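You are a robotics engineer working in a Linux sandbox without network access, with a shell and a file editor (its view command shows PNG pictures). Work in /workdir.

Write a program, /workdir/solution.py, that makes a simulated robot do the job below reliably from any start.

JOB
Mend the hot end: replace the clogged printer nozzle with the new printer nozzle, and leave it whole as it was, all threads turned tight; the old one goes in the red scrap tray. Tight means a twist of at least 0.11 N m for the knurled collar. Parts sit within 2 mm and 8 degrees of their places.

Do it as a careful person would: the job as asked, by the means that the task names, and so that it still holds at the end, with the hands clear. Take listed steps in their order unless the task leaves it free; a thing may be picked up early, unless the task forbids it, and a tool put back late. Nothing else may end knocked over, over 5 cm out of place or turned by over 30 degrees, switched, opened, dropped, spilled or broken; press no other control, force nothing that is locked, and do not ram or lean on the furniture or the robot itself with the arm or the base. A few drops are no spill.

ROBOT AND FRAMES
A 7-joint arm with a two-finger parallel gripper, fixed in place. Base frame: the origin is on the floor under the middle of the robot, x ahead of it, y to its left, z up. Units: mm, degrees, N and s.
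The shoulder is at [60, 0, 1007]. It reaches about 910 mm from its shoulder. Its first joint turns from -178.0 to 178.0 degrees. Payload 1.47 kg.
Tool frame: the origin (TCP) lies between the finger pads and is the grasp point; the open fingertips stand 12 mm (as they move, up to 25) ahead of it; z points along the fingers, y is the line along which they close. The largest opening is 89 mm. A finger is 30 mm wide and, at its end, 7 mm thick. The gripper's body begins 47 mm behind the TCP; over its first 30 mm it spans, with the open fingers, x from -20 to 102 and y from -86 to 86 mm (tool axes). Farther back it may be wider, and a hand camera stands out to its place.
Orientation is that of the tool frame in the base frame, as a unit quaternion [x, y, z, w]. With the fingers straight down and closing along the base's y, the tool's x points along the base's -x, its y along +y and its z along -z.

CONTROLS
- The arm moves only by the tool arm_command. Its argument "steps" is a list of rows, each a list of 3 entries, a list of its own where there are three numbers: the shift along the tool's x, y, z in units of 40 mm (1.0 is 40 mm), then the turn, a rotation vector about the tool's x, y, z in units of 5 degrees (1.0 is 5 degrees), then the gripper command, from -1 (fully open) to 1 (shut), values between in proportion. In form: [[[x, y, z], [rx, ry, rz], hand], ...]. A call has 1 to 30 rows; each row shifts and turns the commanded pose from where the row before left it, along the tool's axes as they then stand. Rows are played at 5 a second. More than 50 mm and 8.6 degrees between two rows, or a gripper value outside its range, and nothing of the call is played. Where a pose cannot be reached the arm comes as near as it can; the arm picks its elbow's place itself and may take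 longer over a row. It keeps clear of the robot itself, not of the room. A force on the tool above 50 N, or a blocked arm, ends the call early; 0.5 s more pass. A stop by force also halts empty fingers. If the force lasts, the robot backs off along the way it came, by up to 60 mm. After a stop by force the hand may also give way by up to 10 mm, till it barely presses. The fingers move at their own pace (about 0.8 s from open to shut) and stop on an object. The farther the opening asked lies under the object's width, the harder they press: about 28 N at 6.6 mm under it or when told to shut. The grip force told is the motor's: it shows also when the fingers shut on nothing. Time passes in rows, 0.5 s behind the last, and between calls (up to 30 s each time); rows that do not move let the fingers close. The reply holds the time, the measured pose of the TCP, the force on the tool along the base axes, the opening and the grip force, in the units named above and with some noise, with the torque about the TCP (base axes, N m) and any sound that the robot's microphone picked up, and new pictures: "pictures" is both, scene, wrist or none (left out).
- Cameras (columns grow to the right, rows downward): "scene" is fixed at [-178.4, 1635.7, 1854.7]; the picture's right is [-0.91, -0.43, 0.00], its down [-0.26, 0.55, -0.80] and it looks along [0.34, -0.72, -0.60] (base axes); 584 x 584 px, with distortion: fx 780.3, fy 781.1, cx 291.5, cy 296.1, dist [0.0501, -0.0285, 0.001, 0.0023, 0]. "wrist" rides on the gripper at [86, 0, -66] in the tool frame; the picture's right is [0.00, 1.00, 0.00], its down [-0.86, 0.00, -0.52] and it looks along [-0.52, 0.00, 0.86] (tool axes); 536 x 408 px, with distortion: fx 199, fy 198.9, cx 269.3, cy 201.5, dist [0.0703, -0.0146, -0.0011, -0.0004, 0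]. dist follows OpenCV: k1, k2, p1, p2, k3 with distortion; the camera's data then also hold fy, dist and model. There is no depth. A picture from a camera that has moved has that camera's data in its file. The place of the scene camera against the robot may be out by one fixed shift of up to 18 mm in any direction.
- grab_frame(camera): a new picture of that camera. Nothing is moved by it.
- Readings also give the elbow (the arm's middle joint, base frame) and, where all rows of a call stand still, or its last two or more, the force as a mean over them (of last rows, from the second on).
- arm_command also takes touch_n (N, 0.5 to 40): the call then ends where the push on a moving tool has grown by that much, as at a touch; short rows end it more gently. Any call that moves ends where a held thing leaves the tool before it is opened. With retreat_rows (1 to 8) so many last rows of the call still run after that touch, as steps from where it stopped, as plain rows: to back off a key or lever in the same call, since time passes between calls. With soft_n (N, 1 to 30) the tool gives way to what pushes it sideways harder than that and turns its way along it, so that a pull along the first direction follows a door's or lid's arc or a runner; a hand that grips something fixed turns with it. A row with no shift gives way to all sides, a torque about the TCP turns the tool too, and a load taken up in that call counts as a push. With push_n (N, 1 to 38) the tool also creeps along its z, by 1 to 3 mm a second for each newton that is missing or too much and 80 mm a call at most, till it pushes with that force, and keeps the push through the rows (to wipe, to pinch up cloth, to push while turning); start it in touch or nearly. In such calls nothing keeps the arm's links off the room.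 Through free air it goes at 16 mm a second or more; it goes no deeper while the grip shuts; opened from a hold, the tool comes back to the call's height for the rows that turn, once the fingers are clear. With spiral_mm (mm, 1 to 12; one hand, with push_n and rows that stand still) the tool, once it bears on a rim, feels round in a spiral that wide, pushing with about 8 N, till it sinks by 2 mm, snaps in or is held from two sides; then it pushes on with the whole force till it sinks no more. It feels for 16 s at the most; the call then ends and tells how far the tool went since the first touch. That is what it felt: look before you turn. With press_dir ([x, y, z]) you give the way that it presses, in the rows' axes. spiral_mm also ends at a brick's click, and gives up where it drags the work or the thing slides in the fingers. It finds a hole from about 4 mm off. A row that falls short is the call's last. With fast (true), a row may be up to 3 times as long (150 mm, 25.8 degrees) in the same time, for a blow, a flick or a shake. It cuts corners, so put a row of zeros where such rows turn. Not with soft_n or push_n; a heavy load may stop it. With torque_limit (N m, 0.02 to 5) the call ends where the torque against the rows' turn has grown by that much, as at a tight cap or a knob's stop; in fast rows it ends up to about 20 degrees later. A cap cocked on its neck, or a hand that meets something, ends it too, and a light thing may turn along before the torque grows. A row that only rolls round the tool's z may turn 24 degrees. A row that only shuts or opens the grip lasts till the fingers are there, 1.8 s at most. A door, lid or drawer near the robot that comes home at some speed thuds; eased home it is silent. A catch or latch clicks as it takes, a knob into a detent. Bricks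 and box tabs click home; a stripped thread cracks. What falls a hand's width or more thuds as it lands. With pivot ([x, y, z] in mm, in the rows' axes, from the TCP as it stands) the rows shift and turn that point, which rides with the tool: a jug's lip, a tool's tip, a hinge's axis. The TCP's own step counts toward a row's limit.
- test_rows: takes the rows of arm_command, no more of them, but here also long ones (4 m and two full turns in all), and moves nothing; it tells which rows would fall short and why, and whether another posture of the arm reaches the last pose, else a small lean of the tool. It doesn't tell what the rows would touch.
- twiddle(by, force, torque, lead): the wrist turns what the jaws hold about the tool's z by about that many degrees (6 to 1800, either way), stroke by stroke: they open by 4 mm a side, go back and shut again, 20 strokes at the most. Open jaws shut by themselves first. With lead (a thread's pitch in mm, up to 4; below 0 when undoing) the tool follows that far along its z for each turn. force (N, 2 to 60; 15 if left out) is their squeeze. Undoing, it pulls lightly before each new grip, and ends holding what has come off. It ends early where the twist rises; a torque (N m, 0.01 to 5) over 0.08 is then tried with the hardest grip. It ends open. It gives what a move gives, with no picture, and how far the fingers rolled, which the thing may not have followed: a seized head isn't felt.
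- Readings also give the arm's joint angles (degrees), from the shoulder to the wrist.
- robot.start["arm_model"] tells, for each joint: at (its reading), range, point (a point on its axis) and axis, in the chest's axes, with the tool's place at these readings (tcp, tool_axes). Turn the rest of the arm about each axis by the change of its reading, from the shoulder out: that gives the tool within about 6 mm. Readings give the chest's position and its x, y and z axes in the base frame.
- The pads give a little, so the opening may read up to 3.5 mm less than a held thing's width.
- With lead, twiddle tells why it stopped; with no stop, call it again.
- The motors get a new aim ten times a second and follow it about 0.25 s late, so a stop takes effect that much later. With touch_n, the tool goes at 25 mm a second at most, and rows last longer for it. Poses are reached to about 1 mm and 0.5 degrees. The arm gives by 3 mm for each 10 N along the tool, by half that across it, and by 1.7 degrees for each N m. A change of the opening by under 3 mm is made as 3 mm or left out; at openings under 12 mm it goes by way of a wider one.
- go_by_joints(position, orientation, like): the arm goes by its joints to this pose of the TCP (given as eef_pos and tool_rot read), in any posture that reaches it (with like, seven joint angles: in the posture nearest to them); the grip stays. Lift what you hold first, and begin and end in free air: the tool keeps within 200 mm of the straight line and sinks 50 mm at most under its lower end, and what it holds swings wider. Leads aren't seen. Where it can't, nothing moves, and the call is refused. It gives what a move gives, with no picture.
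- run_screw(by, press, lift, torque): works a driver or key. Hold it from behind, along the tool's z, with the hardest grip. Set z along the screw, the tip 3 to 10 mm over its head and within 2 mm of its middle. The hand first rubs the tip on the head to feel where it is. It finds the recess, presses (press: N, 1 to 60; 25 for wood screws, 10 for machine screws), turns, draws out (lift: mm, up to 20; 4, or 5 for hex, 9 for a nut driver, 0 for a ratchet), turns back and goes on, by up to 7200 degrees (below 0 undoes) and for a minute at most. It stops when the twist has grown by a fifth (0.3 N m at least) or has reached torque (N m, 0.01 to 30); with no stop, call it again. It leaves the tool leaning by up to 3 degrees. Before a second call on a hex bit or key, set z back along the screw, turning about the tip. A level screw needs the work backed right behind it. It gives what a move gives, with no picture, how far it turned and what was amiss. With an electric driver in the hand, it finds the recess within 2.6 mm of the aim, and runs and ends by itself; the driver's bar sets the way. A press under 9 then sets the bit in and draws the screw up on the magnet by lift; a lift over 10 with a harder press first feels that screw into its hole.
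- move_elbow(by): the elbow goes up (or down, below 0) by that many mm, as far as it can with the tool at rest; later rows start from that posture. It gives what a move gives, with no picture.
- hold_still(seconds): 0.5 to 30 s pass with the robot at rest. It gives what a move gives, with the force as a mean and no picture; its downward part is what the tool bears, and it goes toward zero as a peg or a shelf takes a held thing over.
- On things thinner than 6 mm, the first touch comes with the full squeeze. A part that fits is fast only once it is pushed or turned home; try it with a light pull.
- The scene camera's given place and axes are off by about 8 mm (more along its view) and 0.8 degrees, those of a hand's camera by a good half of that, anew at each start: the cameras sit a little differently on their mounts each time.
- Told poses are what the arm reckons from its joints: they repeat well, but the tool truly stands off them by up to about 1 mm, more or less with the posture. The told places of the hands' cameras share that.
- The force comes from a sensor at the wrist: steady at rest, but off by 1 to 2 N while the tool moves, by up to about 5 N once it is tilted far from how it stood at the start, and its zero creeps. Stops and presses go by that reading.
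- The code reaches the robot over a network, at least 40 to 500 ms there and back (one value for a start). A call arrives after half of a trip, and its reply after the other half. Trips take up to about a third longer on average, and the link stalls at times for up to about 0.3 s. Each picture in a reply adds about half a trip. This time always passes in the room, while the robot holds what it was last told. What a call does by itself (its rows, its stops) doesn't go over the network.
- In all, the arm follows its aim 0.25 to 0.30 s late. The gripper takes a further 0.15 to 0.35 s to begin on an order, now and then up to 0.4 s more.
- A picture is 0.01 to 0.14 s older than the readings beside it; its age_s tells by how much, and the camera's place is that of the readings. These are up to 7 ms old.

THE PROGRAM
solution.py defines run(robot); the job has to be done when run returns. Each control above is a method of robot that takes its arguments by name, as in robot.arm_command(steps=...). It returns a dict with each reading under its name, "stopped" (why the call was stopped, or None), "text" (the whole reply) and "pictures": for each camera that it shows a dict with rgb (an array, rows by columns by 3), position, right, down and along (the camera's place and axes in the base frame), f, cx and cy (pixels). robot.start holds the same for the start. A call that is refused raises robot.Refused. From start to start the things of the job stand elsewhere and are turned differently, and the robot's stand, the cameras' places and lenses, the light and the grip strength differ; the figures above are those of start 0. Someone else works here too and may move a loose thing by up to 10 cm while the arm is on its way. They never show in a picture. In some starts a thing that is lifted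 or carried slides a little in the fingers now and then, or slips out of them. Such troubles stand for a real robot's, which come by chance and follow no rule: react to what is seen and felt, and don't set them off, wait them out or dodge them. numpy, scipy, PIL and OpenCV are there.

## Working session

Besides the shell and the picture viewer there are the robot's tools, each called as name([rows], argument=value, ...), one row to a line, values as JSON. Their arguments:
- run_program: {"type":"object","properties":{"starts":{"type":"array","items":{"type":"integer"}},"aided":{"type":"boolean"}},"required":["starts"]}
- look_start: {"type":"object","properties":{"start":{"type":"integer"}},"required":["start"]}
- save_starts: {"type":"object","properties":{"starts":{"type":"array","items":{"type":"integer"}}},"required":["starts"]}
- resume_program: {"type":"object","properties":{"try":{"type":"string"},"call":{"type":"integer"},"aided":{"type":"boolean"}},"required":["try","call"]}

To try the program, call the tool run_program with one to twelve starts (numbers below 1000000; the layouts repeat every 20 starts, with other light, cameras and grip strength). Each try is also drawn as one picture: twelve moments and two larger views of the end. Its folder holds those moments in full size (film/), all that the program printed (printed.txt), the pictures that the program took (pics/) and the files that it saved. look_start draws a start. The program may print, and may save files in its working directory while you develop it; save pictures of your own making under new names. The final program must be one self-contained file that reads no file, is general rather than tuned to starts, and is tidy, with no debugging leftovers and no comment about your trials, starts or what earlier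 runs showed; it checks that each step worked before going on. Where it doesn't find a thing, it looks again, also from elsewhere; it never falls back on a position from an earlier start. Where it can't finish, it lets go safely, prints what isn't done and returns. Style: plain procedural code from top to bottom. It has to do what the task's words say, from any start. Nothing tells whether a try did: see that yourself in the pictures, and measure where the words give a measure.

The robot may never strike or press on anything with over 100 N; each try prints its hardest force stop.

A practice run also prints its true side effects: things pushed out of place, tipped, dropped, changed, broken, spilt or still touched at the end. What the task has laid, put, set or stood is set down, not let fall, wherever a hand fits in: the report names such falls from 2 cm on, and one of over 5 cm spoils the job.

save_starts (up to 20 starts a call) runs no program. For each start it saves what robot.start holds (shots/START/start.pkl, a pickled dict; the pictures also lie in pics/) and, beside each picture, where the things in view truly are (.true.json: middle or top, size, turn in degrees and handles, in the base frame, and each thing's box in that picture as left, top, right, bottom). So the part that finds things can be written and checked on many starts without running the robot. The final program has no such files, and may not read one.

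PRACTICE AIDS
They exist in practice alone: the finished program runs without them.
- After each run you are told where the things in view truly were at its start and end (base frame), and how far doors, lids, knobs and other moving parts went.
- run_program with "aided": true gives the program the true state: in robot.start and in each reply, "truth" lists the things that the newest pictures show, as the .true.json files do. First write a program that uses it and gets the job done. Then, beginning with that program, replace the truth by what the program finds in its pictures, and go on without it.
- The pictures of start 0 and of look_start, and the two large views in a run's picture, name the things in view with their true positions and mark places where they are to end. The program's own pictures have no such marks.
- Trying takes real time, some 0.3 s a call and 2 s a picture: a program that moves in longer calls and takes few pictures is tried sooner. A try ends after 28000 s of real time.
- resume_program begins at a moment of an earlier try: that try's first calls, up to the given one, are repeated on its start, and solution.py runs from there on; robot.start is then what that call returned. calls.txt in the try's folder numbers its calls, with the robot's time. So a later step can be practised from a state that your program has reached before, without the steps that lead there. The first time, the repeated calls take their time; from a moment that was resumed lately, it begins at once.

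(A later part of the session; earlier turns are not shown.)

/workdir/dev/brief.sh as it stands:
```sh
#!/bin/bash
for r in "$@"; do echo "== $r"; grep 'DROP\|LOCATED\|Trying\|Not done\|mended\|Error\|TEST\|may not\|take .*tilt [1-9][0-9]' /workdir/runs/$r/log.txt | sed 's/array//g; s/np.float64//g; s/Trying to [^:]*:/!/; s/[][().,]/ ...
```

```bash
cd /workdir; r=$(ls runs | tail -1); echo $r; grep -v "^ *[0-9]* *\(call\|pic\|on axis\|refit\)" runs/$r/log.txt | sed 's/array//g; s/np.float64//g; s/Trying to [^:]*:/!/; s/[][(),]//g; s/  */ /g' | cut -c1-100
```

```text
025_start3
 266 take collar 4.95 tilt 0 lean 70.0 0. 16.4 25.2 50
 290 in hand collar 0.84 0.7 -0.5 -0.1 0.3 0. 0.2 0.2
 293 set down collar -0.4
 315 inspect collar -102. -110. 14. 0.71 90 1 0.67 90 2 0.67 90 8 0.67 90 0
 329 inspect collar 53. 32. 6. 0.44 90 7 0.43 90 8 0.43 90 9 0.41 90 10
 342 inspect collar -94. -227. 14. 0.31 133 17 0.26 94 8 0.26 90 1 0.25 90 2
 355 inspect collar 0. 0. 80. 0.59 169 35 0.59 170 29 0.57 12 30 0.57 12 28
 373 inspect collar 23. 15. 6. 0.49 90 7 0.47 0 1 0.44 90 20 0.42 1 14
 399 inspect collar 91. 34. 14. 0.28 81 17 0.26 90 1 0.25 90 2 0.25 88 8
 416 inspect collar 156. -233. 14. 0.27 90 1 0.25 90 2 0.24 90 3 0.22 88 8
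 444 inspect collar 121. 48. 14. 0.29 90 1 0.26 89 10 0.26 89 9 0.25 90 2
 467 inspect collar -205. -225. 14. 0.31 90 1 0.3 90 2 0.3 90 3 0.29 92 8
 481 inspect collar -178. -230. 14. 0.35 90 1 0.34 90 2 0.29 89 8 0.27 57 16
 502 inspect collar -47. 47. 14. 0.3 90 10 0.26 88 23 0.24 96 13 0.19 90 0
 524 inspect collar 295. -223. 14. 0.3 90 1 0.28 90 2 0.26 90 3 0.26 90 4
 543 inspect collar 208. -242. 14. 0.25 88 19 0.24 115 14 0.22 101 17 0.22 92 22
 543 LOCATED collar -102. -109. 13. 90 true None
 543 take collar 1.8 tilt 90 lean 30.0 0. 18.9 -4.4 50
 566 in hand collar 0.88 0.8 -0.4 -0. 0.5 0. -1.1 0. 
 569 set down collar -0.2
 591 inspect collar -109. -101. 6. 0.92 180 1 0.92 180 2 0.92 180 0 0.88 179 9
 591 LOCATED collar -109. -101. 6. 180 true None
 591 take sock 3.0 tilt 0 lean 20.0 -0. -7.6 34.9 58
 611 in hand sock 0.47 1.2 0.3 -0. -0.4 -0.1 0.1 2.6
 615 set down sock -1.3
 636 inspect sock 214. -14. 18. 0.94 90 1 0.94 90 2 0.94 90 0 0.9 92 9
 636 LOCATED sock 214. -14. 18. 90 true 214. -14. 17. 90
 636 take sock 2.4 tilt 90 lean 15.0 -0. -21.5 8.2 58
 654 in hand sock 0.54 3.6 -1. -0.1 2.1 -0. 1.9 -3.8
 657 set down sock -0.1
 678 inspect sock 219. -1. 14. 0.99 180 1 0.99 180 0 0.99 180 2 0.95 180 9
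 678 LOCATED sock 219. -0. 14. 180 true 219. -0. 13. 180
 678 take duct 3.72 tilt 0 lean 30.0 0. 5.2 26.5 89
 726 TEST would fall short: row 6 7 8 9 10 11 12 13 14 15 16 17 18 19 20 21 row 6: the arm would mee
 726 TEST would fall short: row 6 7 8 9 10 11 12 13 14 15 16 17 18 19 20 21 row 6: the arm would mee
 726 TEST would fall short: row 7 8 9 10 11 12 13 14 15 16 17 18 19 20 21 22 row 7: the arm would me
 726 TEST would fall short: row 7 8 9 10 11 12 13 14 15 16 17 18 19 20 21 22 row 7: the arm would me
 726 TEST would fall short: row 6 7 8 9 10 11 12 13 14 15 16 17 18 19 20 21 22 row 6: the arm would 
 726 TEST would fall short: row 6 7 8 9 10 11 12 13 14 15 16 17 18 19 20 21 22 row 6: the arm would 
 726 TEST would fall short: row 7 8 9 10 11 12 13 14 15 16 17 18 19 20 21 22 23 row 7: the arm would
 726 TEST would fall short: row 7 8 9 10 11 12 13 14 15 16 17 18 19 20 21 22 23 row 7: the arm would
 726 TEST would fall short: row 8 9 10 11 12 13 14 15 16 17 18 19 20 21 22 23 24 row 8: the arm woul
 726 TEST would fall short: row 8 9 10 11 12 13 14 15 16 17 18 19 20 21 22 23 24 row 8: the arm woul
 726 TEST would fall short: row 7 8 9 10 11 12 13 14 15 16 17 18 19 20 21 22 23 24 row 7: the arm wo
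 726 TEST would fall short: row 7 8 9 10 11 12 13 14 15 16 17 18 19 20 21 22 23 24 row 7: the arm wo
 726 TEST would fall short: row 8 9 10 11 12 13 14 15 16 17 18 19 20 21 22 23 24 25 row 8: the arm w
 726 TEST would fall short: row 8 9 10 11 12 13 14 15 16 17 18 19 20 21 22 23 24 25 row 8: the arm w
 726 TEST would fall short: row 9 10 11 12 13 14 15 16 17 18 19 20 21 22 23 24 25 26 row 9: the arm 
 726 TEST would fall short: row 9 10 11 12 13 14 15 16 17 18 19 20 21 22 23 24 25 26 row 9: the arm 
 726 TEST would fall short: row 8 9 10 11 12 13 14 15 16 17 18 19 20 21 22 23 24 25 26 row 8: the ar
 726 TEST would fall short: row 8 9 10 11 12 13 14 15 16 17 18 19 20 21 22 23 24 25 26 row 8: the ar
 726 TEST would fall short: row 9 10 11 12 13 14 15 16 17 18 19 20 21 22 23 24 25 26 27 row 9: the a
 726 TEST would fall short: row 12 13 14 15 16 17 18 19 20 21 22 23 24 25 26 27 row 12: joint 5 6 at
 726 TEST would fall short: row 11 12 13 14 15 16 17 18 19 20 21 22 23 24 25 26 27 row 11: joint 5 6
 726 TEST would fall short: row 12 13 14 15 16 17 18 19 20 21 22 23 24 25 26 27 28 row 12: joint 5 6
 726 TEST would fall short: row 12 13 14 15 16 17 18 19 20 21 22 23 24 25 26 27 28 row 12: joint 5 6
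 726 TEST would fall short: row 12 13 14 15 16 17 18 19 20 21 22 23 24 25 26 27 28 row 12: joint 5 6
 726 TEST would fall short: row 6 12 13 14 15 16 17 18 19 20 21 22 23 24 25 26 27 28 29 row 6: the a
 726 TEST would fall short: row 6 12 13 14 15 16 17 18 19 20 21 22 23 24 25 26 27 28 29 row 6: the a
 726 TEST would fall short: row 6 9 12 13 14 15 16 17 18 19 20 21 22 23 24 25 26 27 28 29 row 6: joi
 726 TEST would fall short: row 7 13 14 15 16 17 18 19 20 21 22 23 24 25 26 27 28 29 30 row 7: the a
 726 TEST would fall short: row 6 7 12 13 14 15 16 17 18 19 20 21 22 23 24 25 26 27 28 29 30 row 6: 
 726 TEST would fall short: row 15 16 17 18 19 20 21 22 23 24 row 15: joint 5 7 at its end 1 is at t
 726 TEST would fall short: row 8 9 10 11 12 13 14 15 row 8: joint 5 7 at its end 1 is at the should
 726 TEST would fall short: row 8 9 10 11 12 13 14 15 row 8: joint 5 7 at its end 1 is at the should
 726 TEST would fall short: row 9 10 11 12 13 14 15 16 row 9: joint 5 7 at its end 1 is at the shoul
 726 TEST would fall short: row 9 10 11 12 13 14 15 16 row 9: joint 5 7 at its end 1 is at the shoul
 726 TEST would fall short: row 9 10 11 12 13 14 15 16 17 row 9: joint 5 7 at its end 1 is at the sh
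 726 TEST would fall short: row 9 10 11 12 13 14 15 16 17 row 9: joint 5 7 at its end 1 is at the sh
 726 TEST would fall short: row 9 10 11 12 13 14 15 16 17 18 row 9: joint 5 7 at its end 1 is at the
 726 TEST would fall short: row 9 10 11 12 13 14 15 16 17 18 row 9: joint 5 7 at its end 1 is at the
 726 TEST would fall short: row 10 11 12 13 14 15 16 17 18 19 row 10: joint 5 7 at its end 1 is at t
 726 TEST would fall short: row 10 11 12 13 14 15 16 17 18 19 row 10: joint 5 7 at its end 1 is at t
 726 TEST would fall short: row 10 11 12 13 14 15 16 17 18 19 20 row 10: joint 5 7 at its end 1 is a
 726 TEST would fall short: row 10 11 12 13 14 15 16 17 18 19 20 row 10: joint 5 7 at its end 1 is a
 726 TEST would fall short: row 11 12 13 14 15 16 17 18 19 20 21 row 11: joint 5 7 at its end 1 is a
 726 TEST would fall short: row 11 12 13 14 15 16 17 18 19 20 21 row 11: joint 5 7 at its end 1 is a
 726 TEST would fall short: row 11 12 13 14 15 16 17 18 19 20 21 22 row 11: joint 5 7 at its end 1 i
 726 TEST would fall short: row 11 12 13 14 15 16 17 18 19 20 21 22 row 11: joint 5 7 at its end 1 i
 726 TEST would fall short: row 12 13 14 15 16 17 18 19 20 21 22 23 row 12: joint 5 7 at its end 1 i
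 726 TEST would fall short: row 12 13 14 15 16 17 18 19 20 21 22 23 row 12: joint 5 7 at its end 1 i
 726 TEST would fall short: row 12 13 14 15 16 17 18 19 20 21 22 23 24 row 12: joint 5 7 at its end 
 726 TEST would fall short: row 12 13 14 15 16 17 18 19 20 21 22 23 24 row 12: joint 5 7 at its end 
 726 TEST would fall short: row 12 13 14 15 16 17 18 19 20 21 22 23 24 25 row 12: joint 5 7 at its e
 726 TEST would fall short: row 12 13 14 15 16 17 18 19 20 21 22 23 24 25 row 12: joint 5 7 at its e
 726 TEST would fall short: row 13 14 15 16 17 18 19 20 21 22 23 24 25 26 row 13: joint 5 7 at its e
 726 TEST would fall short: row 13 14 15 16 17 18 19 20 21 22 23 24 25 26 row 13: joint 5 7 at its e
 726 TEST would fall short: row 9 13 14 15 16 17 18 19 20 21 22 23 24 25 26 27 row 9: joint 6 at its
 726 TEST would fall short: row 9 10 13 14 15 16 17 18 19 20 21 22 23 24 25 26 27 row 9: joint 6 at 
 726 TEST would fall short: row 9 10 11 14 15 16 17 18 19 20 21 22 23 24 25 26 27 28 row 9: joint 6 
 726 TEST would fall short: row 9 10 11 14 15 16 17 18 19 20 21 22 23 24 25 26 27 28 row 9: the arm 
 726 TEST would fall short: row 9 10 11 12 14 15 16 17 18 19 20 21 22 23 24 25 26 27 28 29 row 9: jo
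 726 TEST would fall short: row 9 10 11 12 13 14 15 16 17 18 19 20 21 22 23 24 25 26 27 28 29 row 9:
 726 TEST would fall short: row 12 13 14 15 16 17 18 19 row 12: joint 5 7 at its end 1 is at the sho
 726 TEST would fall short: row 13 14 15 16 17 18 19 20 row 13: joint 5 7 at its end 1 is at the sho
 726 TEST would fall short: row 13 14 15 16 17 18 19 20 row 13: joint 5 7 at its end 1 is at the sho
 726 TEST would fall short: row 13 14 15 16 17 18 19 20 21 row 13: joint 5 7 at its end 1 is at the 
 726 TEST would fall short: row 13 14 15 16 17 18 19 20 21 row 13: joint 5 7 at its end 1 is at the 
 726 TEST would fall short: row 14 15 16 17 18 19 20 21 22 row 14: joint 5 7 at its end 1 is at the 
 726 TEST would fall short: row 14 15 16 17 18 19 20 21 22 row 14: joint 5 7 at its end 1 is at the 
 726 TEST would fall short: row 14 15 16 17 18 19 20 21 22 23 row 14: joint 5 7 at its end 1 is at t
 726 TEST would fall short: row 14 15 16 17 18 19 20 21 22 23 row 14: joint 5 7 at its end 1 is at t
 726 TEST would fall short: row 14 15 16 17 18 19 20 21 22 23 24 row 14: joint 5 7 at its end 1 is a
 726 TEST would fall short: row 14 15 16 17 18 19 20 21 22 23 24 row 14: joint 5 7 at its end 1 is a
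 726 TEST would fall short: row 15 16 17 18 19 20 21 22 23 24 25 row 15: joint 5 7 at its end 1 is a
 726 TEST would fall short: row 15 16 17 18 19 20 21 22 23 24 25 row 15: joint 5 7 at its end 1 is a
 726 TEST would fall short: row 15 16 17 18 19 20 21 22 23 24 25 26 row 15: joint 5 7 at its end 1 i
 726 TEST would fall short: row 15 16 17 18 19 20 21 22 23 24 25 26 row 15: joint 5 7 at its end 1 i
 726 TEST would fall short: row 16 17 18 19 20 21 22 23 24 25 26 27 row 16: joint 5 7 at its end 1 i
 726 TEST would fall short: row 16 17 18 19 20 21 22 23 24 25 26 27 row 16: joint 5 7 at its end 1 i
 726 TEST would fall short: row 16 17 18 19 20 21 22 23 24 25 26 27 28 row 16: joint 5 7 at its end 
 726 TEST would fall short: row 16 17 18 19 20 21 22 23 24 25 26 27 28 row 16: joint 5 7 at its end 
 726 TEST would fall short: row 17 18 19 20 21 22 23 24 25 26 27 28 29 row 17: joint 5 7 at its end 
 726 TEST would fall short: row 16 17 18 19 20 21 22 23 24 25 26 27 28 29 row 16: joint 5 7 at its e
 726 TEST would fall short: row 16 17 18 19 20 21 22 23 24 25 26 27 28 29 row 16: joint 5 7 at its e
 726 TEST would fall short: row 17 18 19 20 21 22 23 24 25 26 27 28 29 30 row 17: joint 5 7 at its e
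 726 TEST would fall short: row 11 12 13 14 15 16 17 18 19 20 row 11: joint 5 7 at its end 1 is at t
 726 TEST would fall short: row 9 12 13 14 15 16 17 18 19 20 21 row 9: the arm would meet the robot'
 726 TEST would fall short: row 6 9 10 11 12 13 14 15 16 17 18 19 20 21 row 6: joint 6 at its end 1 
 726 TEST would fall short: row 6 12 13 14 15 16 17 18 19 20 21 row 6: the arm is stretched; short b
 726 TEST would fall short: row 6 12 13 14 15 16 17 18 19 20 21 22 row 6: the arm is stretched; shor
 726 TEST would fall short: row 6 12 13 14 15 16 17 18 19 20 21 22 row 6: the arm is stretched; shor
 726 TEST would fall short: row 6 12 13 14 15 16 17 18 19 20 21 22 row 6: joint 6 at its end 1 is at
 726 TEST would fall short: row 6 7 13 14 15 16 17 18 19 20 21 22 23 row 6: the arm is stretched; sh
 726 TEST would fall short: row 9 10 11 12 13 14 15 16 17 18 19 20 row 9: joint 5 6 at its end 1 is 
 726 TEST would fall short: row 6 7 8 9 10 11 12 13 14 15 16 17 18 19 20 21 row 6: the arm would mee
 726 TEST would fall short: row 6 7 8 9 10 11 12 13 14 15 16 17 18 19 20 21 row 6: the arm would mee
 726 TEST would fall short: row 7 8 9 10 11 12 13 14 15 16 17 18 19 20 21 22 row 7: the arm would me
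 726 TEST would fall short: row 7 8 9 10 11 12 13 14 15 16 17 18 19 20 21 22 row 7: the arm would me
 726 TEST would fall short: row 6 7 8 9 10 11 12 13 14 15 16 17 18 19 20 21 22 row 6: the arm would 
 726 TEST would fall short: row 6 7 8 9 10 11 12 13 14 15 16 17 18 19 20 21 22 row 6: the arm would 
 726 TEST would fall short: row 7 8 9 10 11 12 13 14 15 16 17 18 19 20 21 22 23 row 7: the arm would
 726 TEST would fall short: row 7 8 9 10 11 12 13 14 15 16 17 18 19 20 21 22 23 row 7: the arm would
 726 TEST would fall short: row 8 9 10 11 12 13 14 15 16 17 18 19 20 21 22 23 24 row 8: the arm woul
 726 TEST would fall short: row 8 9 10 11 12 13 14 15 16 17 18 19 20 21 22 23 24 row 8: the arm woul
 726 TEST would fall short: row 7 8 9 10 11 12 13 14 15 16 17 18 19 20 21 22 23 24 row 7: the arm wo
 726 TEST would fall short: row 7 8 9 10 11 12 13 14 15 16 17 18 19 20 21 22 23 24 row 7: the arm wo
 726 TEST would fall short: row 8 9 10 11 12 13 14 15 16 17 18 19 20 21 22 23 24 25 row 8: the arm w
 726 TEST would fall short: row 8 9 10 11 12 13 14 15 16 17 18 19 20 21 22 23 24 25 row 8: the arm w
 726 TEST would fall short: row 9 10 11 12 13 14 15 16 17 18 19 20 21 22 23 24 25 26 row 9: the arm 
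 726 TEST would fall short: row 9 10 11 12 13 14 15 16 17 18 19 20 21 22 23 24 25 26 row 9: the arm 
 726 TEST would fall short: row 8 9 10 11 12 13 14 15 16 17 18 19 20 21 22 23 24 25 26 row 8: the ar
 726 TEST would fall short: row 8 9 10 11 12 13 14 15 16 17 18 19 20 21 22 23 24 25 26 row 8: the ar
 726 TEST would fall short: row 9 10 11 12 13 14 15 16 17 18 19 20 21 22 23 24 25 26 27 row 9: the a
 726 TEST would fall short: row 12 13 14 15 16 17 18 19 20 21 22 23 24 25 26 27 row 12: joint 5 6 at
 726 TEST would fall short: row 11 12 13 14 15 16 17 18 19 20 21 22 23 24 25 26 27 row 11: joint 5 6
 726 TEST would fall short: row 12 13 14 15 16 17 18 19 20 21 22 23 24 25 26 27 28 row 12: joint 5 6
 726 TEST would fall short: row 12 13 14 15 16 17 18 19 20 21 22 23 24 25 26 27 28 row 12: joint 5 6
 726 TEST would fall short: row 12 13 14 15 16 17 18 19 20 21 22 23 24 25 26 27 28 row 12: joint 5 6
 726 TEST would fall short: row 6 12 13 14 15 16 17 18 19 20 21 22 23 24 25 26 27 28 29 row 6: the a
 726 TEST would fall short: row 6 12 13 14 15 16 17 18 19 20 21 22 23 24 25 26 27 28 29 row 6: the a
 726 TEST would fall short: row 6 9 12 13 14 15 16 17 18 19 20 21 22 23 24 25 26 27 28 29 row 6: joi
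 726 TEST would fall short: row 7 13 14 15 16 17 18 19 20 21 22 23 24 25 26 27 28 29 30 row 7: the a
 726 TEST would fall short: row 6 7 12 13 14 15 16 17 18 19 20 21 22 23 24 25 26 27 28 29 30 row 6: 
 726 TEST would fall short: row 15 16 17 18 19 20 21 22 23 24 row 15: joint 5 7 at its end 1 is at t
 726 TEST would fall short: row 8 9 10 11 12 13 14 15 row 8: joint 5 7 at its end 1 is at the should
 726 TEST would fall short: row 8 9 10 11 12 13 14 15 row 8: joint 5 7 at its end 1 is at the should
 726 TEST would fall short: row 9 10 11 12 13 14 15 16 row 9: joint 5 7 at its end 1 is at the shoul
 726 TEST would fall short: row 9 10 11 12 13 14 15 16 row 9: joint 5 7 at its end 1 is at the shoul
 726 TEST would fall short: row 9 10 11 12 13 14 15 16 17 row 9: joint 5 7 at its end 1 is at the sh
 726 TEST would fall short: row 9 10 11 12 13 14 15 16 17 row 9: joint 5 7 at its end 1 is at the sh
 726 TEST would fall short: row 9 10 11 12 13 14 15 16 17 18 row 9: joint 5 7 at its end 1 is at the
< truncated lines 164-508 >
...short: row 17 18 19 20 21 22 row 17: joint 5 7 at its end 1 is at the shoulder;
 774 TEST would fall short: row 17 18 19 20 21 22 row 17: joint 5 7 at its end 1 is at the shoulder;
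 774 TEST would fall short: row 18 19 20 21 22 23 row 18: joint 5 7 at its end 1 is at the shoulder;
 774 TEST would fall short: row 18 19 20 21 22 23 row 18: joint 5 7 at its end 1 is at the shoulder;
 774 TEST would fall short: row 18 19 20 21 22 23 row 18: joint 5 7 at its end 1 is at the shoulder;
 774 TEST would fall short: row 18 19 20 21 22 23 row 18: joint 5 7 at its end 1 is at the shoulder;
 774 TEST would fall short: row 18 19 20 21 22 23 24 row 18: joint 5 7 at its end 1 is at the should
 774 TEST would fall short: row 18 19 20 21 22 23 24 row 18: joint 5 7 at its end 1 is at the should
 774 TEST would fall short: row 19 20 21 22 23 24 25 row 19: joint 5 7 at its end 1 is at the should
 774 TEST would fall short: row 19 20 21 22 23 24 25 row 19: joint 5 7 at its end 1 is at the should
 774 TEST would fall short: row 19 20 21 22 23 24 25 row 19: joint 5 7 at its end 1 is at the should
 774 TEST would fall short: row 19 20 21 22 23 24 25 row 19: joint 5 7 at its end 1 is at the should
 774 TEST would fall short: row 19 20 21 22 23 24 25 26 row 19: joint 5 7 at its end 1 is at the sho
 774 TEST would fall short: row 19 20 21 22 23 24 25 26 row 19: joint 5 7 at its end 1 is at the sho
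 774 TEST would fall short: row 3 19 20 21 22 23 24 25 26 row 3: joint 6 at its end 1 is at the shou
 774 TEST would fall short: row 4 20 21 22 23 24 25 26 27 row 4: joint 6 at its end 1 is at the shou
 774 TEST would fall short: row 4 20 21 22 23 24 25 26 27 row 4: joint 6 at its end 1 is at the shou
 774 TEST would fall short: row 4 5 20 21 22 23 24 25 26 27 row 4: joint 6 at its end 1 is at the sh
 774 TEST would fall short: row 4 5 20 21 22 23 24 25 26 27 28 row 4: joint 6 at its end 1 is at the
 774 TEST would fall short: row 4 5 6 20 21 22 23 24 25 26 27 28 row 4: joint 5 6 at its end 1 is at
 774 TEST would fall short: row 3 4 5 6 20 21 22 23 24 25 26 27 28 row 3: joint 6 at its end 1 is at
 774 TEST would fall short: row 4 5 6 7 21 22 23 24 25 26 27 28 29 row 4: joint 6 at its end 1 is at
 774 TEST would fall short: row 4 5 6 7 21 22 23 24 25 26 27 28 29 row 4: joint 6 at its end 1 is at
 774 TEST would fall short: row 7 8 row 7: joint 6 at its end 1 is at the shoulder; short by 12.0 mm
 774 TEST would fall short: row 7 8 row 7: joint 6 at its end 1 is at the shoulder; short by 12.0 mm
 774 TEST would fall short: row 8 9 row 8: joint 6 at its end 1 is at the shoulder; short by 13.0 mm
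 774 TEST would fall short: row 8 9 row 8: joint 6 at its end 1 is at the shoulder; short by 12.0 mm
 774 TEST would fall short: row 9 10 row 9: joint 6 at its end 1 is at the shoulder; short by 16.0 m
 774 TEST would fall short: row 9 10 row 9: joint 6 at its end 1 is at the shoulder; short by 20.0 m
 774 TEST would fall short: row 10 11 row 10: joint 6 at its end 1 is at the shoulder; short by 23.0
 774 TEST would fall short: row 9 10 11 row 9: joint 6 at its end 1 is at the shoulder; short by 5.0
 774 TEST would fall short: row 10 11 12 row 10: joint 6 at its end 1 is at the shoulder; short by 1
 774 TEST would fall short: row 10 11 12 row 10: joint 6 at its end 1 is at the shoulder; short by 1
 774 TEST would fall short: row 11 12 13 row 11: joint 6 at its end 1 is at the shoulder; short by 2
 774 TEST would fall short: row 10 11 12 13 row 10: joint 6 at its end 1 is at the shoulder; short b
 774 TEST would fall short: row 11 12 13 14 row 11: joint 6 at its end 1 is at the shoulder; short b
 774 TEST would fall short: row 11 12 13 14 row 11: joint 6 at its end 1 is at the shoulder; short b
 774 TEST would fall short: row 11 12 13 14 15 row 11: joint 6 at its end 1 is at the shoulder; shor
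 774 TEST would fall short: row 11 12 13 14 15 row 11: joint 5 6 at its end 1 is at the shoulder; sh
 774 TEST would fall short: row 11 12 13 14 15 row 11: joint 5 6 at its end 1 is at the shoulder; sh
 774 TEST would fall short: row 11 12 13 14 15 16 row 11: joint 6 at its end 1 is at the shoulder; s
 774 TEST would fall short: row 9 11 12 13 14 15 16 row 9: joint 6 at its end 1 is at the shoulder; 
 774 TEST would fall short: row 10 12 13 14 15 16 17 row 10: joint 6 at its end 1 is at the shoulder
 774 TEST would fall short: row 9 10 12 13 14 15 16 17 row 9: joint 6 at its end 1 is at the shoulde
 774 TEST would fall short: row 10 11 13 14 15 16 17 18 row 10: joint 5 6 at its end 1 is at the sho
 774 TEST would fall short: row 9 10 11 13 14 15 16 17 18 row 9: joint 6 at its end 1 is at the shou
 774 TEST would fall short: row 5 6 7 8 9 10 row 5: joint 5 6 at its end 1 is at the shoulder; short
 774 TEST would fall short: row 5 6 7 8 9 10 row 5: joint 6 at its end 1 is at the shoulder; short b
 774 TEST would fall short: row 5 6 7 8 9 10 row 5: joint 6 at its end 1 is at the shoulder; short b
 774 TEST would fall short: row 5 6 7 8 9 10 11 row 5: joint 6 at its end 1 is at the shoulder; shor
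 774 TEST would fall short: row 18 row 18: joint 6 at its end 1 is at the shoulder; short by 24.0 mm
 774 TEST would fall short: row 18 row 18: joint 6 at its end 1 is at the shoulder; short by 23.0 mm
 774 TEST would fall short: row 18 row 18: joint 6 at its end 1 is at the shoulder; short by 23.0 mm
 774 TEST would fall short: row 18 row 18: joint 6 at its end 1 is at the shoulder; short by 23.0 mm
 774 TEST would fall short: row 18 19 row 18: joint 6 at its end 1 is at the shoulder; short by 3.0 
 774 TEST would fall short: row 18 19 row 18: joint 6 at its end 1 is at the shoulder; short by 6.0 
 774 TEST would fall short: row 19 20 row 19: joint 6 at its end 1 is at the shoulder; short by 8.0 
 774 TEST would fall short: row 19 20 row 19: joint 6 at its end 1 is at the shoulder; short by 12.0
 774 TEST would fall short: row 20 21 row 20: joint 6 at its end 1 is at the shoulder; short by 17.0
 774 TEST would fall short: row 20 21 row 20: joint 6 at its end 1 is at the shoulder; short by 20.0
 774 TEST would fall short: row 21 22 row 21: joint 6 at its end 1 is at the shoulder; short by 22.0
 774 TEST would fall short: row 20 21 22 row 20: joint 6 at its end 1 is at the shoulder; short by 6
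 774 TEST would fall short: row 21 22 23 row 21: joint 6 at its end 1 is at the shoulder; short by 8
 774 TEST would fall short: row 21 22 23 row 21: joint 6 at its end 1 is at the shoulder; short by 1
 774 TEST would fall short: row 12 13 row 12: joint 6 at its end 1 is at the shoulder; short by 42.0
 774 TEST would fall short: row 11 12 13 row 11: joint 6 at its end 1 is at the shoulder; short by 4
 774 TEST would fall short: row 11 12 row 11: joint 6 at its end 1 is at the shoulder; short by 31.0
 774 TEST would fall short: row 12 13 row 12: joint 5 6 at its end 1 is at the shoulder; short by 35
 774 TEST would fall short: row 5 11 12 13 row 5: joint 6 at its end 1 is at the shoulder; short by 
 774 TEST would fall short: row 6 12 13 14 row 6: joint 6 at its end 1 is at the shoulder; short by 
 774 TEST would fall short: row 5 12 13 row 5: joint 6 at its end 1 is at the shoulder; short by 26.
 774 TEST would fall short: row 6 13 14 row 6: joint 6 at its end 1 is at the shoulder; short by 36.
 774 TEST would fall short: row 5 6 12 13 14 row 5: joint 6 at its end 1 is at the shoulder; short b
 774 TEST would fall short: row 6 7 13 14 15 row 6: joint 5 6 at its end 1 is at the shoulder; short
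 774 TEST would fall short: row 5 6 13 14 row 5: joint 6 at its end 1 is at the shoulder; short by 2
 774 TEST would fall short: row 6 7 14 15 row 6: joint 6 at its end 1 is at the shoulder; short by 3
 774 TEST would fall short: row 5 6 7 13 14 15 row 5: joint 6 at its end 1 is at the shoulder; short
 774 TEST would fall short: row 20 21 22 23 24 25 row 20: joint 6 at its end 1 is at the shoulder; s
 774 TEST would fall short: row 19 20 21 22 23 24 25 row 19: joint 6 at its end 1 is at the shoulder
 774 TEST would fall short: row 20 21 22 23 24 25 row 20: joint 6 at its end 1 is at the shoulder; s
 774 TEST would fall short: row 19 20 21 22 23 24 25 row 19: joint 6 at its end 1 is at the shoulder
 774 TEST would fall short: row 20 21 22 23 24 25 26 row 20: joint 6 at its end 1 is at the shoulder
 774 TEST would fall short: row 19 20 21 22 23 24 25 26 row 19: joint 6 at its end 1 is at the shoul
 774 TEST would fall short: row 19 20 21 22 23 24 25 26 27 row 19: joint 6 at its end 1 is at the sh
 774 TEST would fall short: row 19 20 21 22 23 24 25 26 27 row 19: joint 6 at its end 1 is at the sh
 774 TEST would fall short: row 18 19 20 21 22 23 24 25 26 27 28 row 18: joint 6 at its end 1 is at 
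 774 TEST would fall short: row 17 18 19 20 21 22 23 24 25 26 27 28 row 17: joint 6 at its end 1 is 
 774 TEST would fall short: row 17 18 19 20 21 22 23 24 25 26 27 28 29 row 17: joint 6 at its end 1 
 774 TEST would fall short: row 16 17 18 19 20 21 22 23 24 25 26 27 28 29 row 16: joint 6 at its end
 774 TEST would fall short: row 15 16 17 18 19 20 21 22 23 24 25 26 27 28 29 30 row 15: joint 5 6 at
 774 TEST would fall short: row 13 14 15 16 17 18 19 20 21 22 23 24 25 26 27 28 29 30 row 13: joint 
 774 TEST would fall short: row 9 10 11 12 13 14 15 16 17 18 19 20 21 row 9: joint 5 6 at its end 1 
 774 TEST would fall short: row 8 9 10 11 12 13 14 15 16 17 18 19 20 21 row 8: joint 5 6 at its end 
 774 TEST would fall short: row 6 7 8 9 10 11 12 13 14 15 16 17 18 19 20 21 row 6: joint 5 6 at its 
 774 TEST would fall short: row 5 6 7 8 9 10 11 12 13 14 15 16 17 18 19 20 21 row 5: joint 5 6 at it
 774 TEST would fall short: row 4 5 6 7 8 9 10 11 12 13 14 15 16 17 18 19 20 21 22 row 4: joint 6 at
 774 TEST would fall short: row 4 5 6 7 8 9 10 11 12 13 14 15 16 17 18 19 20 21 22 row 4: joint 6 at
 774 TEST would fall short: row 3 4 5 6 7 8 9 10 11 12 13 14 15 16 17 18 19 20 21 22 row 3: joint 6 
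 774 TEST would fall short: row 4 5 6 7 8 9 10 11 12 13 14 15 16 17 18 19 20 21 22 23 row 4: joint 5
 774 TEST would fall short: row 4 5 6 7 8 9 10 11 12 13 14 15 16 17 18 19 20 21 22 23 row 4: joint 6
 774 TEST would fall short: row 4 5 6 7 8 9 10 11 12 13 14 15 16 17 18 19 20 21 22 23 row 4: joint 5
 774 TEST would fall short: row 4 5 6 7 8 9 10 11 12 13 14 15 16 17 18 19 20 21 22 23 24 row 4: join
 774 TEST would fall short: row 4 5 6 7 8 9 10 11 12 13 14 15 16 17 18 19 20 21 22 23 24 row 4: join
 774 TEST would fall short: row 3 4 5 6 7 8 9 10 11 12 13 14 15 16 17 18 19 20 21 22 23 24 row 3: jo
 774 TEST would fall short: row 16 17 18 19 20 21 row 16: joint 5 7 at its end 1 is at the shoulder;
 774 TEST would fall short: row 16 17 18 19 20 21 row 16: joint 5 7 at its end 1 is at the shoulder;
 774 TEST would fall short: row 17 18 19 20 21 22 row 17: joint 5 7 at its end 1 is at the shoulder;
 774 TEST would fall short: row 17 18 19 20 21 22 row 17: joint 5 7 at its end 1 is at the shoulder;
 774 TEST would fall short: row 17 18 19 20 21 22 row 17: joint 5 7 at its end 1 is at the shoulder;
 774 TEST would fall short: row 17 18 19 20 21 22 row 17: joint 5 7 at its end 1 is at the shoulder;
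 774 TEST would fall short: row 18 19 20 21 22 23 row 18: joint 5 7 at its end 1 is at the shoulder;
 774 TEST would fall short: row 18 19 20 21 22 23 row 18: joint 5 7 at its end 1 is at the shoulder;
 774 TEST would fall short: row 18 19 20 21 22 23 row 18: joint 5 7 at its end 1 is at the shoulder;
 774 TEST would fall short: row 18 19 20 21 22 23 row 18: joint 5 7 at its end 1 is at the shoulder;
 774 TEST would fall short: row 18 19 20 21 22 23 24 row 18: joint 5 7 at its end 1 is at the should
 774 TEST would fall short: row 18 19 20 21 22 23 24 row 18: joint 5 7 at its end 1 is at the should
 774 TEST would fall short: row 19 20 21 22 23 24 25 row 19: joint 5 7 at its end 1 is at the should
 774 TEST would fall short: row 19 20 21 22 23 24 25 row 19: joint 5 7 at its end 1 is at the should
 774 TEST would fall short: row 19 20 21 22 23 24 25 row 19: joint 5 7 at its end 1 is at the should
 774 TEST would fall short: row 19 20 21 22 23 24 25 row 19: joint 5 7 at its end 1 is at the should
 774 TEST would fall short: row 19 20 21 22 23 24 25 26 row 19: joint 5 7 at its end 1 is at the sho
 774 TEST would fall short: row 19 20 21 22 23 24 25 26 row 19: joint 5 7 at its end 1 is at the sho
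 774 TEST would fall short: row 3 19 20 21 22 23 24 25 26 row 3: joint 6 at its end 1 is at the shou
 774 TEST would fall short: row 4 20 21 22 23 24 25 26 27 row 4: joint 6 at its end 1 is at the shou
 774 TEST would fall short: row 4 20 21 22 23 24 25 26 27 row 4: joint 6 at its end 1 is at the shou
 774 TEST would fall short: row 4 5 20 21 22 23 24 25 26 27 row 4: joint 6 at its end 1 is at the sh
 774 TEST would fall short: row 4 5 20 21 22 23 24 25 26 27 28 row 4: joint 6 at its end 1 is at the
 774 TEST would fall short: row 4 5 6 20 21 22 23 24 25 26 27 28 row 4: joint 5 6 at its end 1 is at
 774 TEST would fall short: row 3 4 5 6 20 21 22 23 24 25 26 27 28 row 3: joint 6 at its end 1 is at
 774 TEST would fall short: row 4 5 6 7 21 22 23 24 25 26 27 28 29 row 4: joint 6 at its end 1 is at
 774 TEST would fall short: row 4 5 6 7 21 22 23 24 25 26 27 28 29 row 4: joint 6 at its end 1 is at
 774 LOCATED duct -130. -10. 18. 10 true None
 774 Traceback most recent call last:
 File "solution.py" line 1491 in experiment
 try: flipname leans
 ~~~~^^^^^^^^^^^^^
 File "solution.py" line 1487 in flip
 takename way; put_downplaces; locatename
 ~~~~~~~~^^^^^^^^
 File "solution.py" line 1204 in put_down
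 hovergoal 15
 ~~~~~^^^^^^^^^^
 File "solution.py" line 1187 in hover
 travelraisedtool_forgoal height
 ~~~~~~^^^^^^^^^^^^^^^^^^^^^^^^^^^^^^^^
 File "solution.py" line 697 in travel
 stopped = drivefree_routegoal
 ~~~~~~~~~~^^^^^^
 File "solution.py" line 691 in free_route
 raise RuntimeError'there is no free way for the hand'
RuntimeError: there is no free way for the hand

During handling of the above exception another exception occurred:

Traceback most recent call last:
 File "solution.py" line 1469 in run
 try: _run_Proxyrobot
 ~~~~^^^^^^^^^^^^^^^
 File "solution.py" line 1502 in _run
 experiment
 ~~~~~~~~~~^^
 File "solution.py" line 1492 in experiment
 except RuntimeError as e: print'Error' e; free_hand; locatename
 ~~~~~~^^^^^^
 File "solution.py" line 1480 in locate
 try: _locatename
 ~~~~~~~^^^^^^
 File "solution.py" line 914 in locate
 for place in suspectsname:
 ~~~~~~~~^^^^^^
 File "solution.py" line 901 in suspects
 for view in lookoutsname:
 ~~~~~~~~^^^^^^
 File "solution.py" line 888 in lookouts
 yield look_atworldname:3 3 170
 ~~~~~~~^^^^^^^^^^^^^^^^^^^^^^^^^
 File "solution.py" line 758 in look_at
 traveltoolsnp.argmincosts within=5
 ~~~~~~^^^^^^^^^^^^^^^^^^^^^^^^^^^^^^^^^^^
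 File "solution.py" line 697 in travel
 stopped = drivefree_routegoal
 ~~~~~~~~~~^^^^^^
 File "solution.py" line 691 in free_route
 raise RuntimeError'there is no free way for the hand'
RuntimeError: there is no free way for the hand
```

```bash
cd /workdir; wc -l src/*.py; cat src/p1_geometry.py src/p2_things.py
```

```text
   79 src/p1_geometry.py
   79 src/p2_things.py
  304 src/p3_vision.py
  111 src/p4_space.py
  147 src/p5_motion.py
  253 src/p6_finding.py
  250 src/p7_handling.py
  211 src/p8_job.py
 1434 total
"""Replace the clogged nozzle of a printer hot end.

The duct, the sock and the collar come off, the clogged nozzle goes into the scrap tray, the new one
goes in, and the three parts go back on. Things are found by fitting their outlines to the pictures.
Poses are 4 x 4 matrices in the base frame (mm); a thing's origin is the middle of its foot.
"""
import cv2
import numpy as np
from scipy.spatial.transform import Rotation

# ---------------------------------------------------------------- geometry

UP = np.array([0.0, 0.0, 1.0])


def pose(rotation=np.eye(3), point=(0, 0, 0)):
    matrix = np.eye(4)
    matrix[:3, :3], matrix[:3, 3] = rotation, point
    return matrix


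def shift(x=0.0, y=0.0, z=0.0):
    return pose(point=(x, y, z))


def turn(x=0.0, y=0.0, z=0.0):
    """Pose turned by a rotation vector given in degrees."""
    return pose(cv2.Rodrigues(np.radians([x, y, z]))[0])


def pointing_down(heading, lean=0.0):
    """Tool axes with the camera's side opposite the heading; a positive lean lifts that side."""
    return turn(z=heading) @ turn(y=180 + lean)


def apply(matrix, points):
    """Points carried by a pose, or by each of a stack of poses."""
    return np.asarray(points, float) @ np.swapaxes(matrix[..., :3, :3], -1, -2) + (
        matrix[..., None, :3, 3] if matrix.ndim > 2 else matrix[:3, 3])


def inverse(matrix):
    return np.linalg.inv(matrix)


def length(vectors):
    return np.linalg.norm(vectors, axis=-1)


def unit(vectors):
    return vectors / np.maximum(length(vectors), 1e-9)[..., None]


def wrap(degrees):
    return (degrees + 180) % 360 - 180


def bearing(vector):
    return np.degrees(np.arctan2(vector[..., 1], vector[..., 0]))


def angle(a, b):
    return np.degrees(np.arccos(np.clip(np.sum(unit(a) * unit(b), -1), -1, 1)))


def tilt(matrix):
    return angle(matrix[..., :3, 2], UP)


def turned(*profile, x=0.0):
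    """Corner points of a convex turned solid, from (height, radius) pairs."""
    a = np.linspace(0, 2 * np.pi, 36, endpoint=False)
    return np.vstack([np.c_[x + r * np.cos(a), r * np.sin(a), np.full(len(a), z)] for z, r in profile])


def block(xs, ys, zs):
    return np.array([[x, y, z] for x in xs for y in ys for z in zs], float)


# ---------------------------------------------------------------- the things

# For each colour: the contrasts (weights of red, green and blue) in which it stands out, and its ranges
# of hue (degrees), saturation and chroma.
COLOURS = {
    'orange': ([(1, 0, -1)], (8, 34), (0.22, 1), (22, 255)),
    'blue': ([(-0.3, -0.7, 1)], (205, 240), (0.33, 1), (22, 255)),
    'sky': ([(-1, 0, 1)], (186, 214), (0.16, 1), (22, 255)),
    'red': ([(1, -1, 0)], (-20, 11), (0.28, 1), (22, 255)),
    'brass': ([(0.5, 0.5, -1)], (31, 62), (0.42, 1), (22, 255)),
    'wood': ([(1, 0, -1)], (28, 56), (0.16, 0.55), (22, 255)),
    'brown': ([(-0.4, -0.3, -0.3), (0.8, -0.2, -0.9)], (-10, 42), (0.12, 0.6), (5, 48)),
    'steel': ([(0.33, 0.34, 0.33)], (0, 361), (0, 1), (0, 45)),
    'black': ([(-0.4, -0.3, -0.3)], (0, 361), (0, 1), (0, 45)),
}

DUCT = [turned((27.8, 24), (34.6, 24)), block((-31, 31), (-7.4, 7.4), (27.8, 34.6)),
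        turned((0, 7.5), (34.6, 7.5), x=-31), turned((0, 7.5), (34.6, 7.5), x=31)]
NOZZLE = [turned((30.2, 7.9), (32.2, 7.9)), turned((32.2, 5.4), (46.1, 5.4), (52.3, 1.2))]
STEM = [turned((0, 2.7), (30.2, 2.7))]
PLATE = [block((-54.8, 54.8), (-40, 40), (1.5, 7.1))]
CORE = [turned((8, 14), (58, 14)), turned((58, 9), (66, 9)),
        turned((8, 6), (60, 6), x=-31), turned((8, 6), (60, 6), x=31)]
TRAY_WALLS = [block((-50, 50), (-40, 40), (0, 4)), block((-50, -47), (-40, 40), (0, 22)), block((47, 50), (-40, 40), (0, 22)),
              block((-50, 50), (-40, -37), (0, 22)), block((-50, 50), (37, 40), (0, 22))]
SEAT = {'duct': 50.0, 'sock': 46.0, 'collar': 59.0, 'old nozzle': 36.0, 'new nozzle': 36.0}
LAYER = {'duct': 3, 'sock': 2, 'collar': 1, 'old nozzle': 0, 'new nozzle': 0}

# Each thing is a list of (colour, convex solids); earlier entries hide later ones.
SHAPES = {
    'hot end': [('orange', [solid + (0, 0, SEAT['duct']) for solid in DUCT]),
                (None, CORE + [turned((46, 18), (75, 18))]), ('sky', PLATE)],
    'mount': [(None, CORE), ('sky', PLATE)],
    'duct': [('orange', DUCT)],
    'sock': [('blue', [turned((0, 17.9), (28.3, 17.9))])],
    'collar': [('steel', [turned((0, 13.7), (12.8, 13.7))])],
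    'old nozzle': [('brown', NOZZLE), ('steel', STEM)],
    'new nozzle': [('brass', NOZZLE), ('steel', STEM)],
    'tray': [('red', [block((-49.2, 49.2), (-39.5, 39.5), (0, 22))])],
    'stand': [('wood', [block((-55, 55), (-32, 32), (0, 6)), block((-45, 45), (-16, 16), (6, 36))])],
    'open fingers': [(None, [block((-17, 17), (side * 43.4, side * 58.4), (-35, -11)) for side in (-1, 1)]),
                     ('black', [block((-13.7, 15.5), (side * 44.4, side * 51.9), (-15, 10.3)) for side in (-1, 1)])],
}
# Circles on the end faces, which tell top from bottom: height, radius and the way the face looks.
RINGS = {'collar': [(12.8, 6.4, 1), (12.8, 13.6, 1), (0, 9.0, -1), (0, 13.6, -1)],
         'sock': [(28.3, 6.9, 1), (0, 14.5, -1)]}
# Tilts (degrees) at which a thing rests on a flat surface.
RESTS = {'duct': (0, 59, 180), 'sock': (0, 90, 180), 'collar': (0, 90, 180), 'old nozzle': (0, 98), 'new nozzle': (0, 98)}
# Further tilts to look for: a nozzle's end easily comes to lie on something.
PROPPED = {'old nozzle': (58, 78, 118, 135), 'new nozzle': (58, 78, 118, 135)}

USUAL_BENCH_HEIGHT = 730.0      # only a first guess; the height is measured

world = {}      # the latest known pose of each thing
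arm = {}        # the robot, its latest reading, and the correction of the hand camera's mount


def corners(name):
    return np.vstack([solid for _, solids in SHAPES[name] for solid in solids])


def middle(name):
    return np.array([0, 0, corners(name)[:, 2].max() / 2])


def fingertip(gap):
    """How far the fingertips stand ahead of the TCP at an opening."""
    return np.sqrt(55 ** 2 - (gap / 2 - 9) ** 2) - 30


def hand_boxes(gap):
    """Fingers, links and body as (low corner, high corner) in the tool frame."""
    y, z = gap / 2, fingertip(gap)
    side = [((-15, y, z - 22), (15, y + 7, z)), ((-15, y, z - 45), (15, y + 14, z - 22)),
            ((-19, min(y, 16), -70), (19, y + 36, z - 45))]
    other = [((lo[0], -hi[1], lo[2]), (hi[0], -lo[1], hi[2])) for lo, hi in side]
    return np.array(side + other + [((-38, -60, -150), (38, 60, -60))], float)
```

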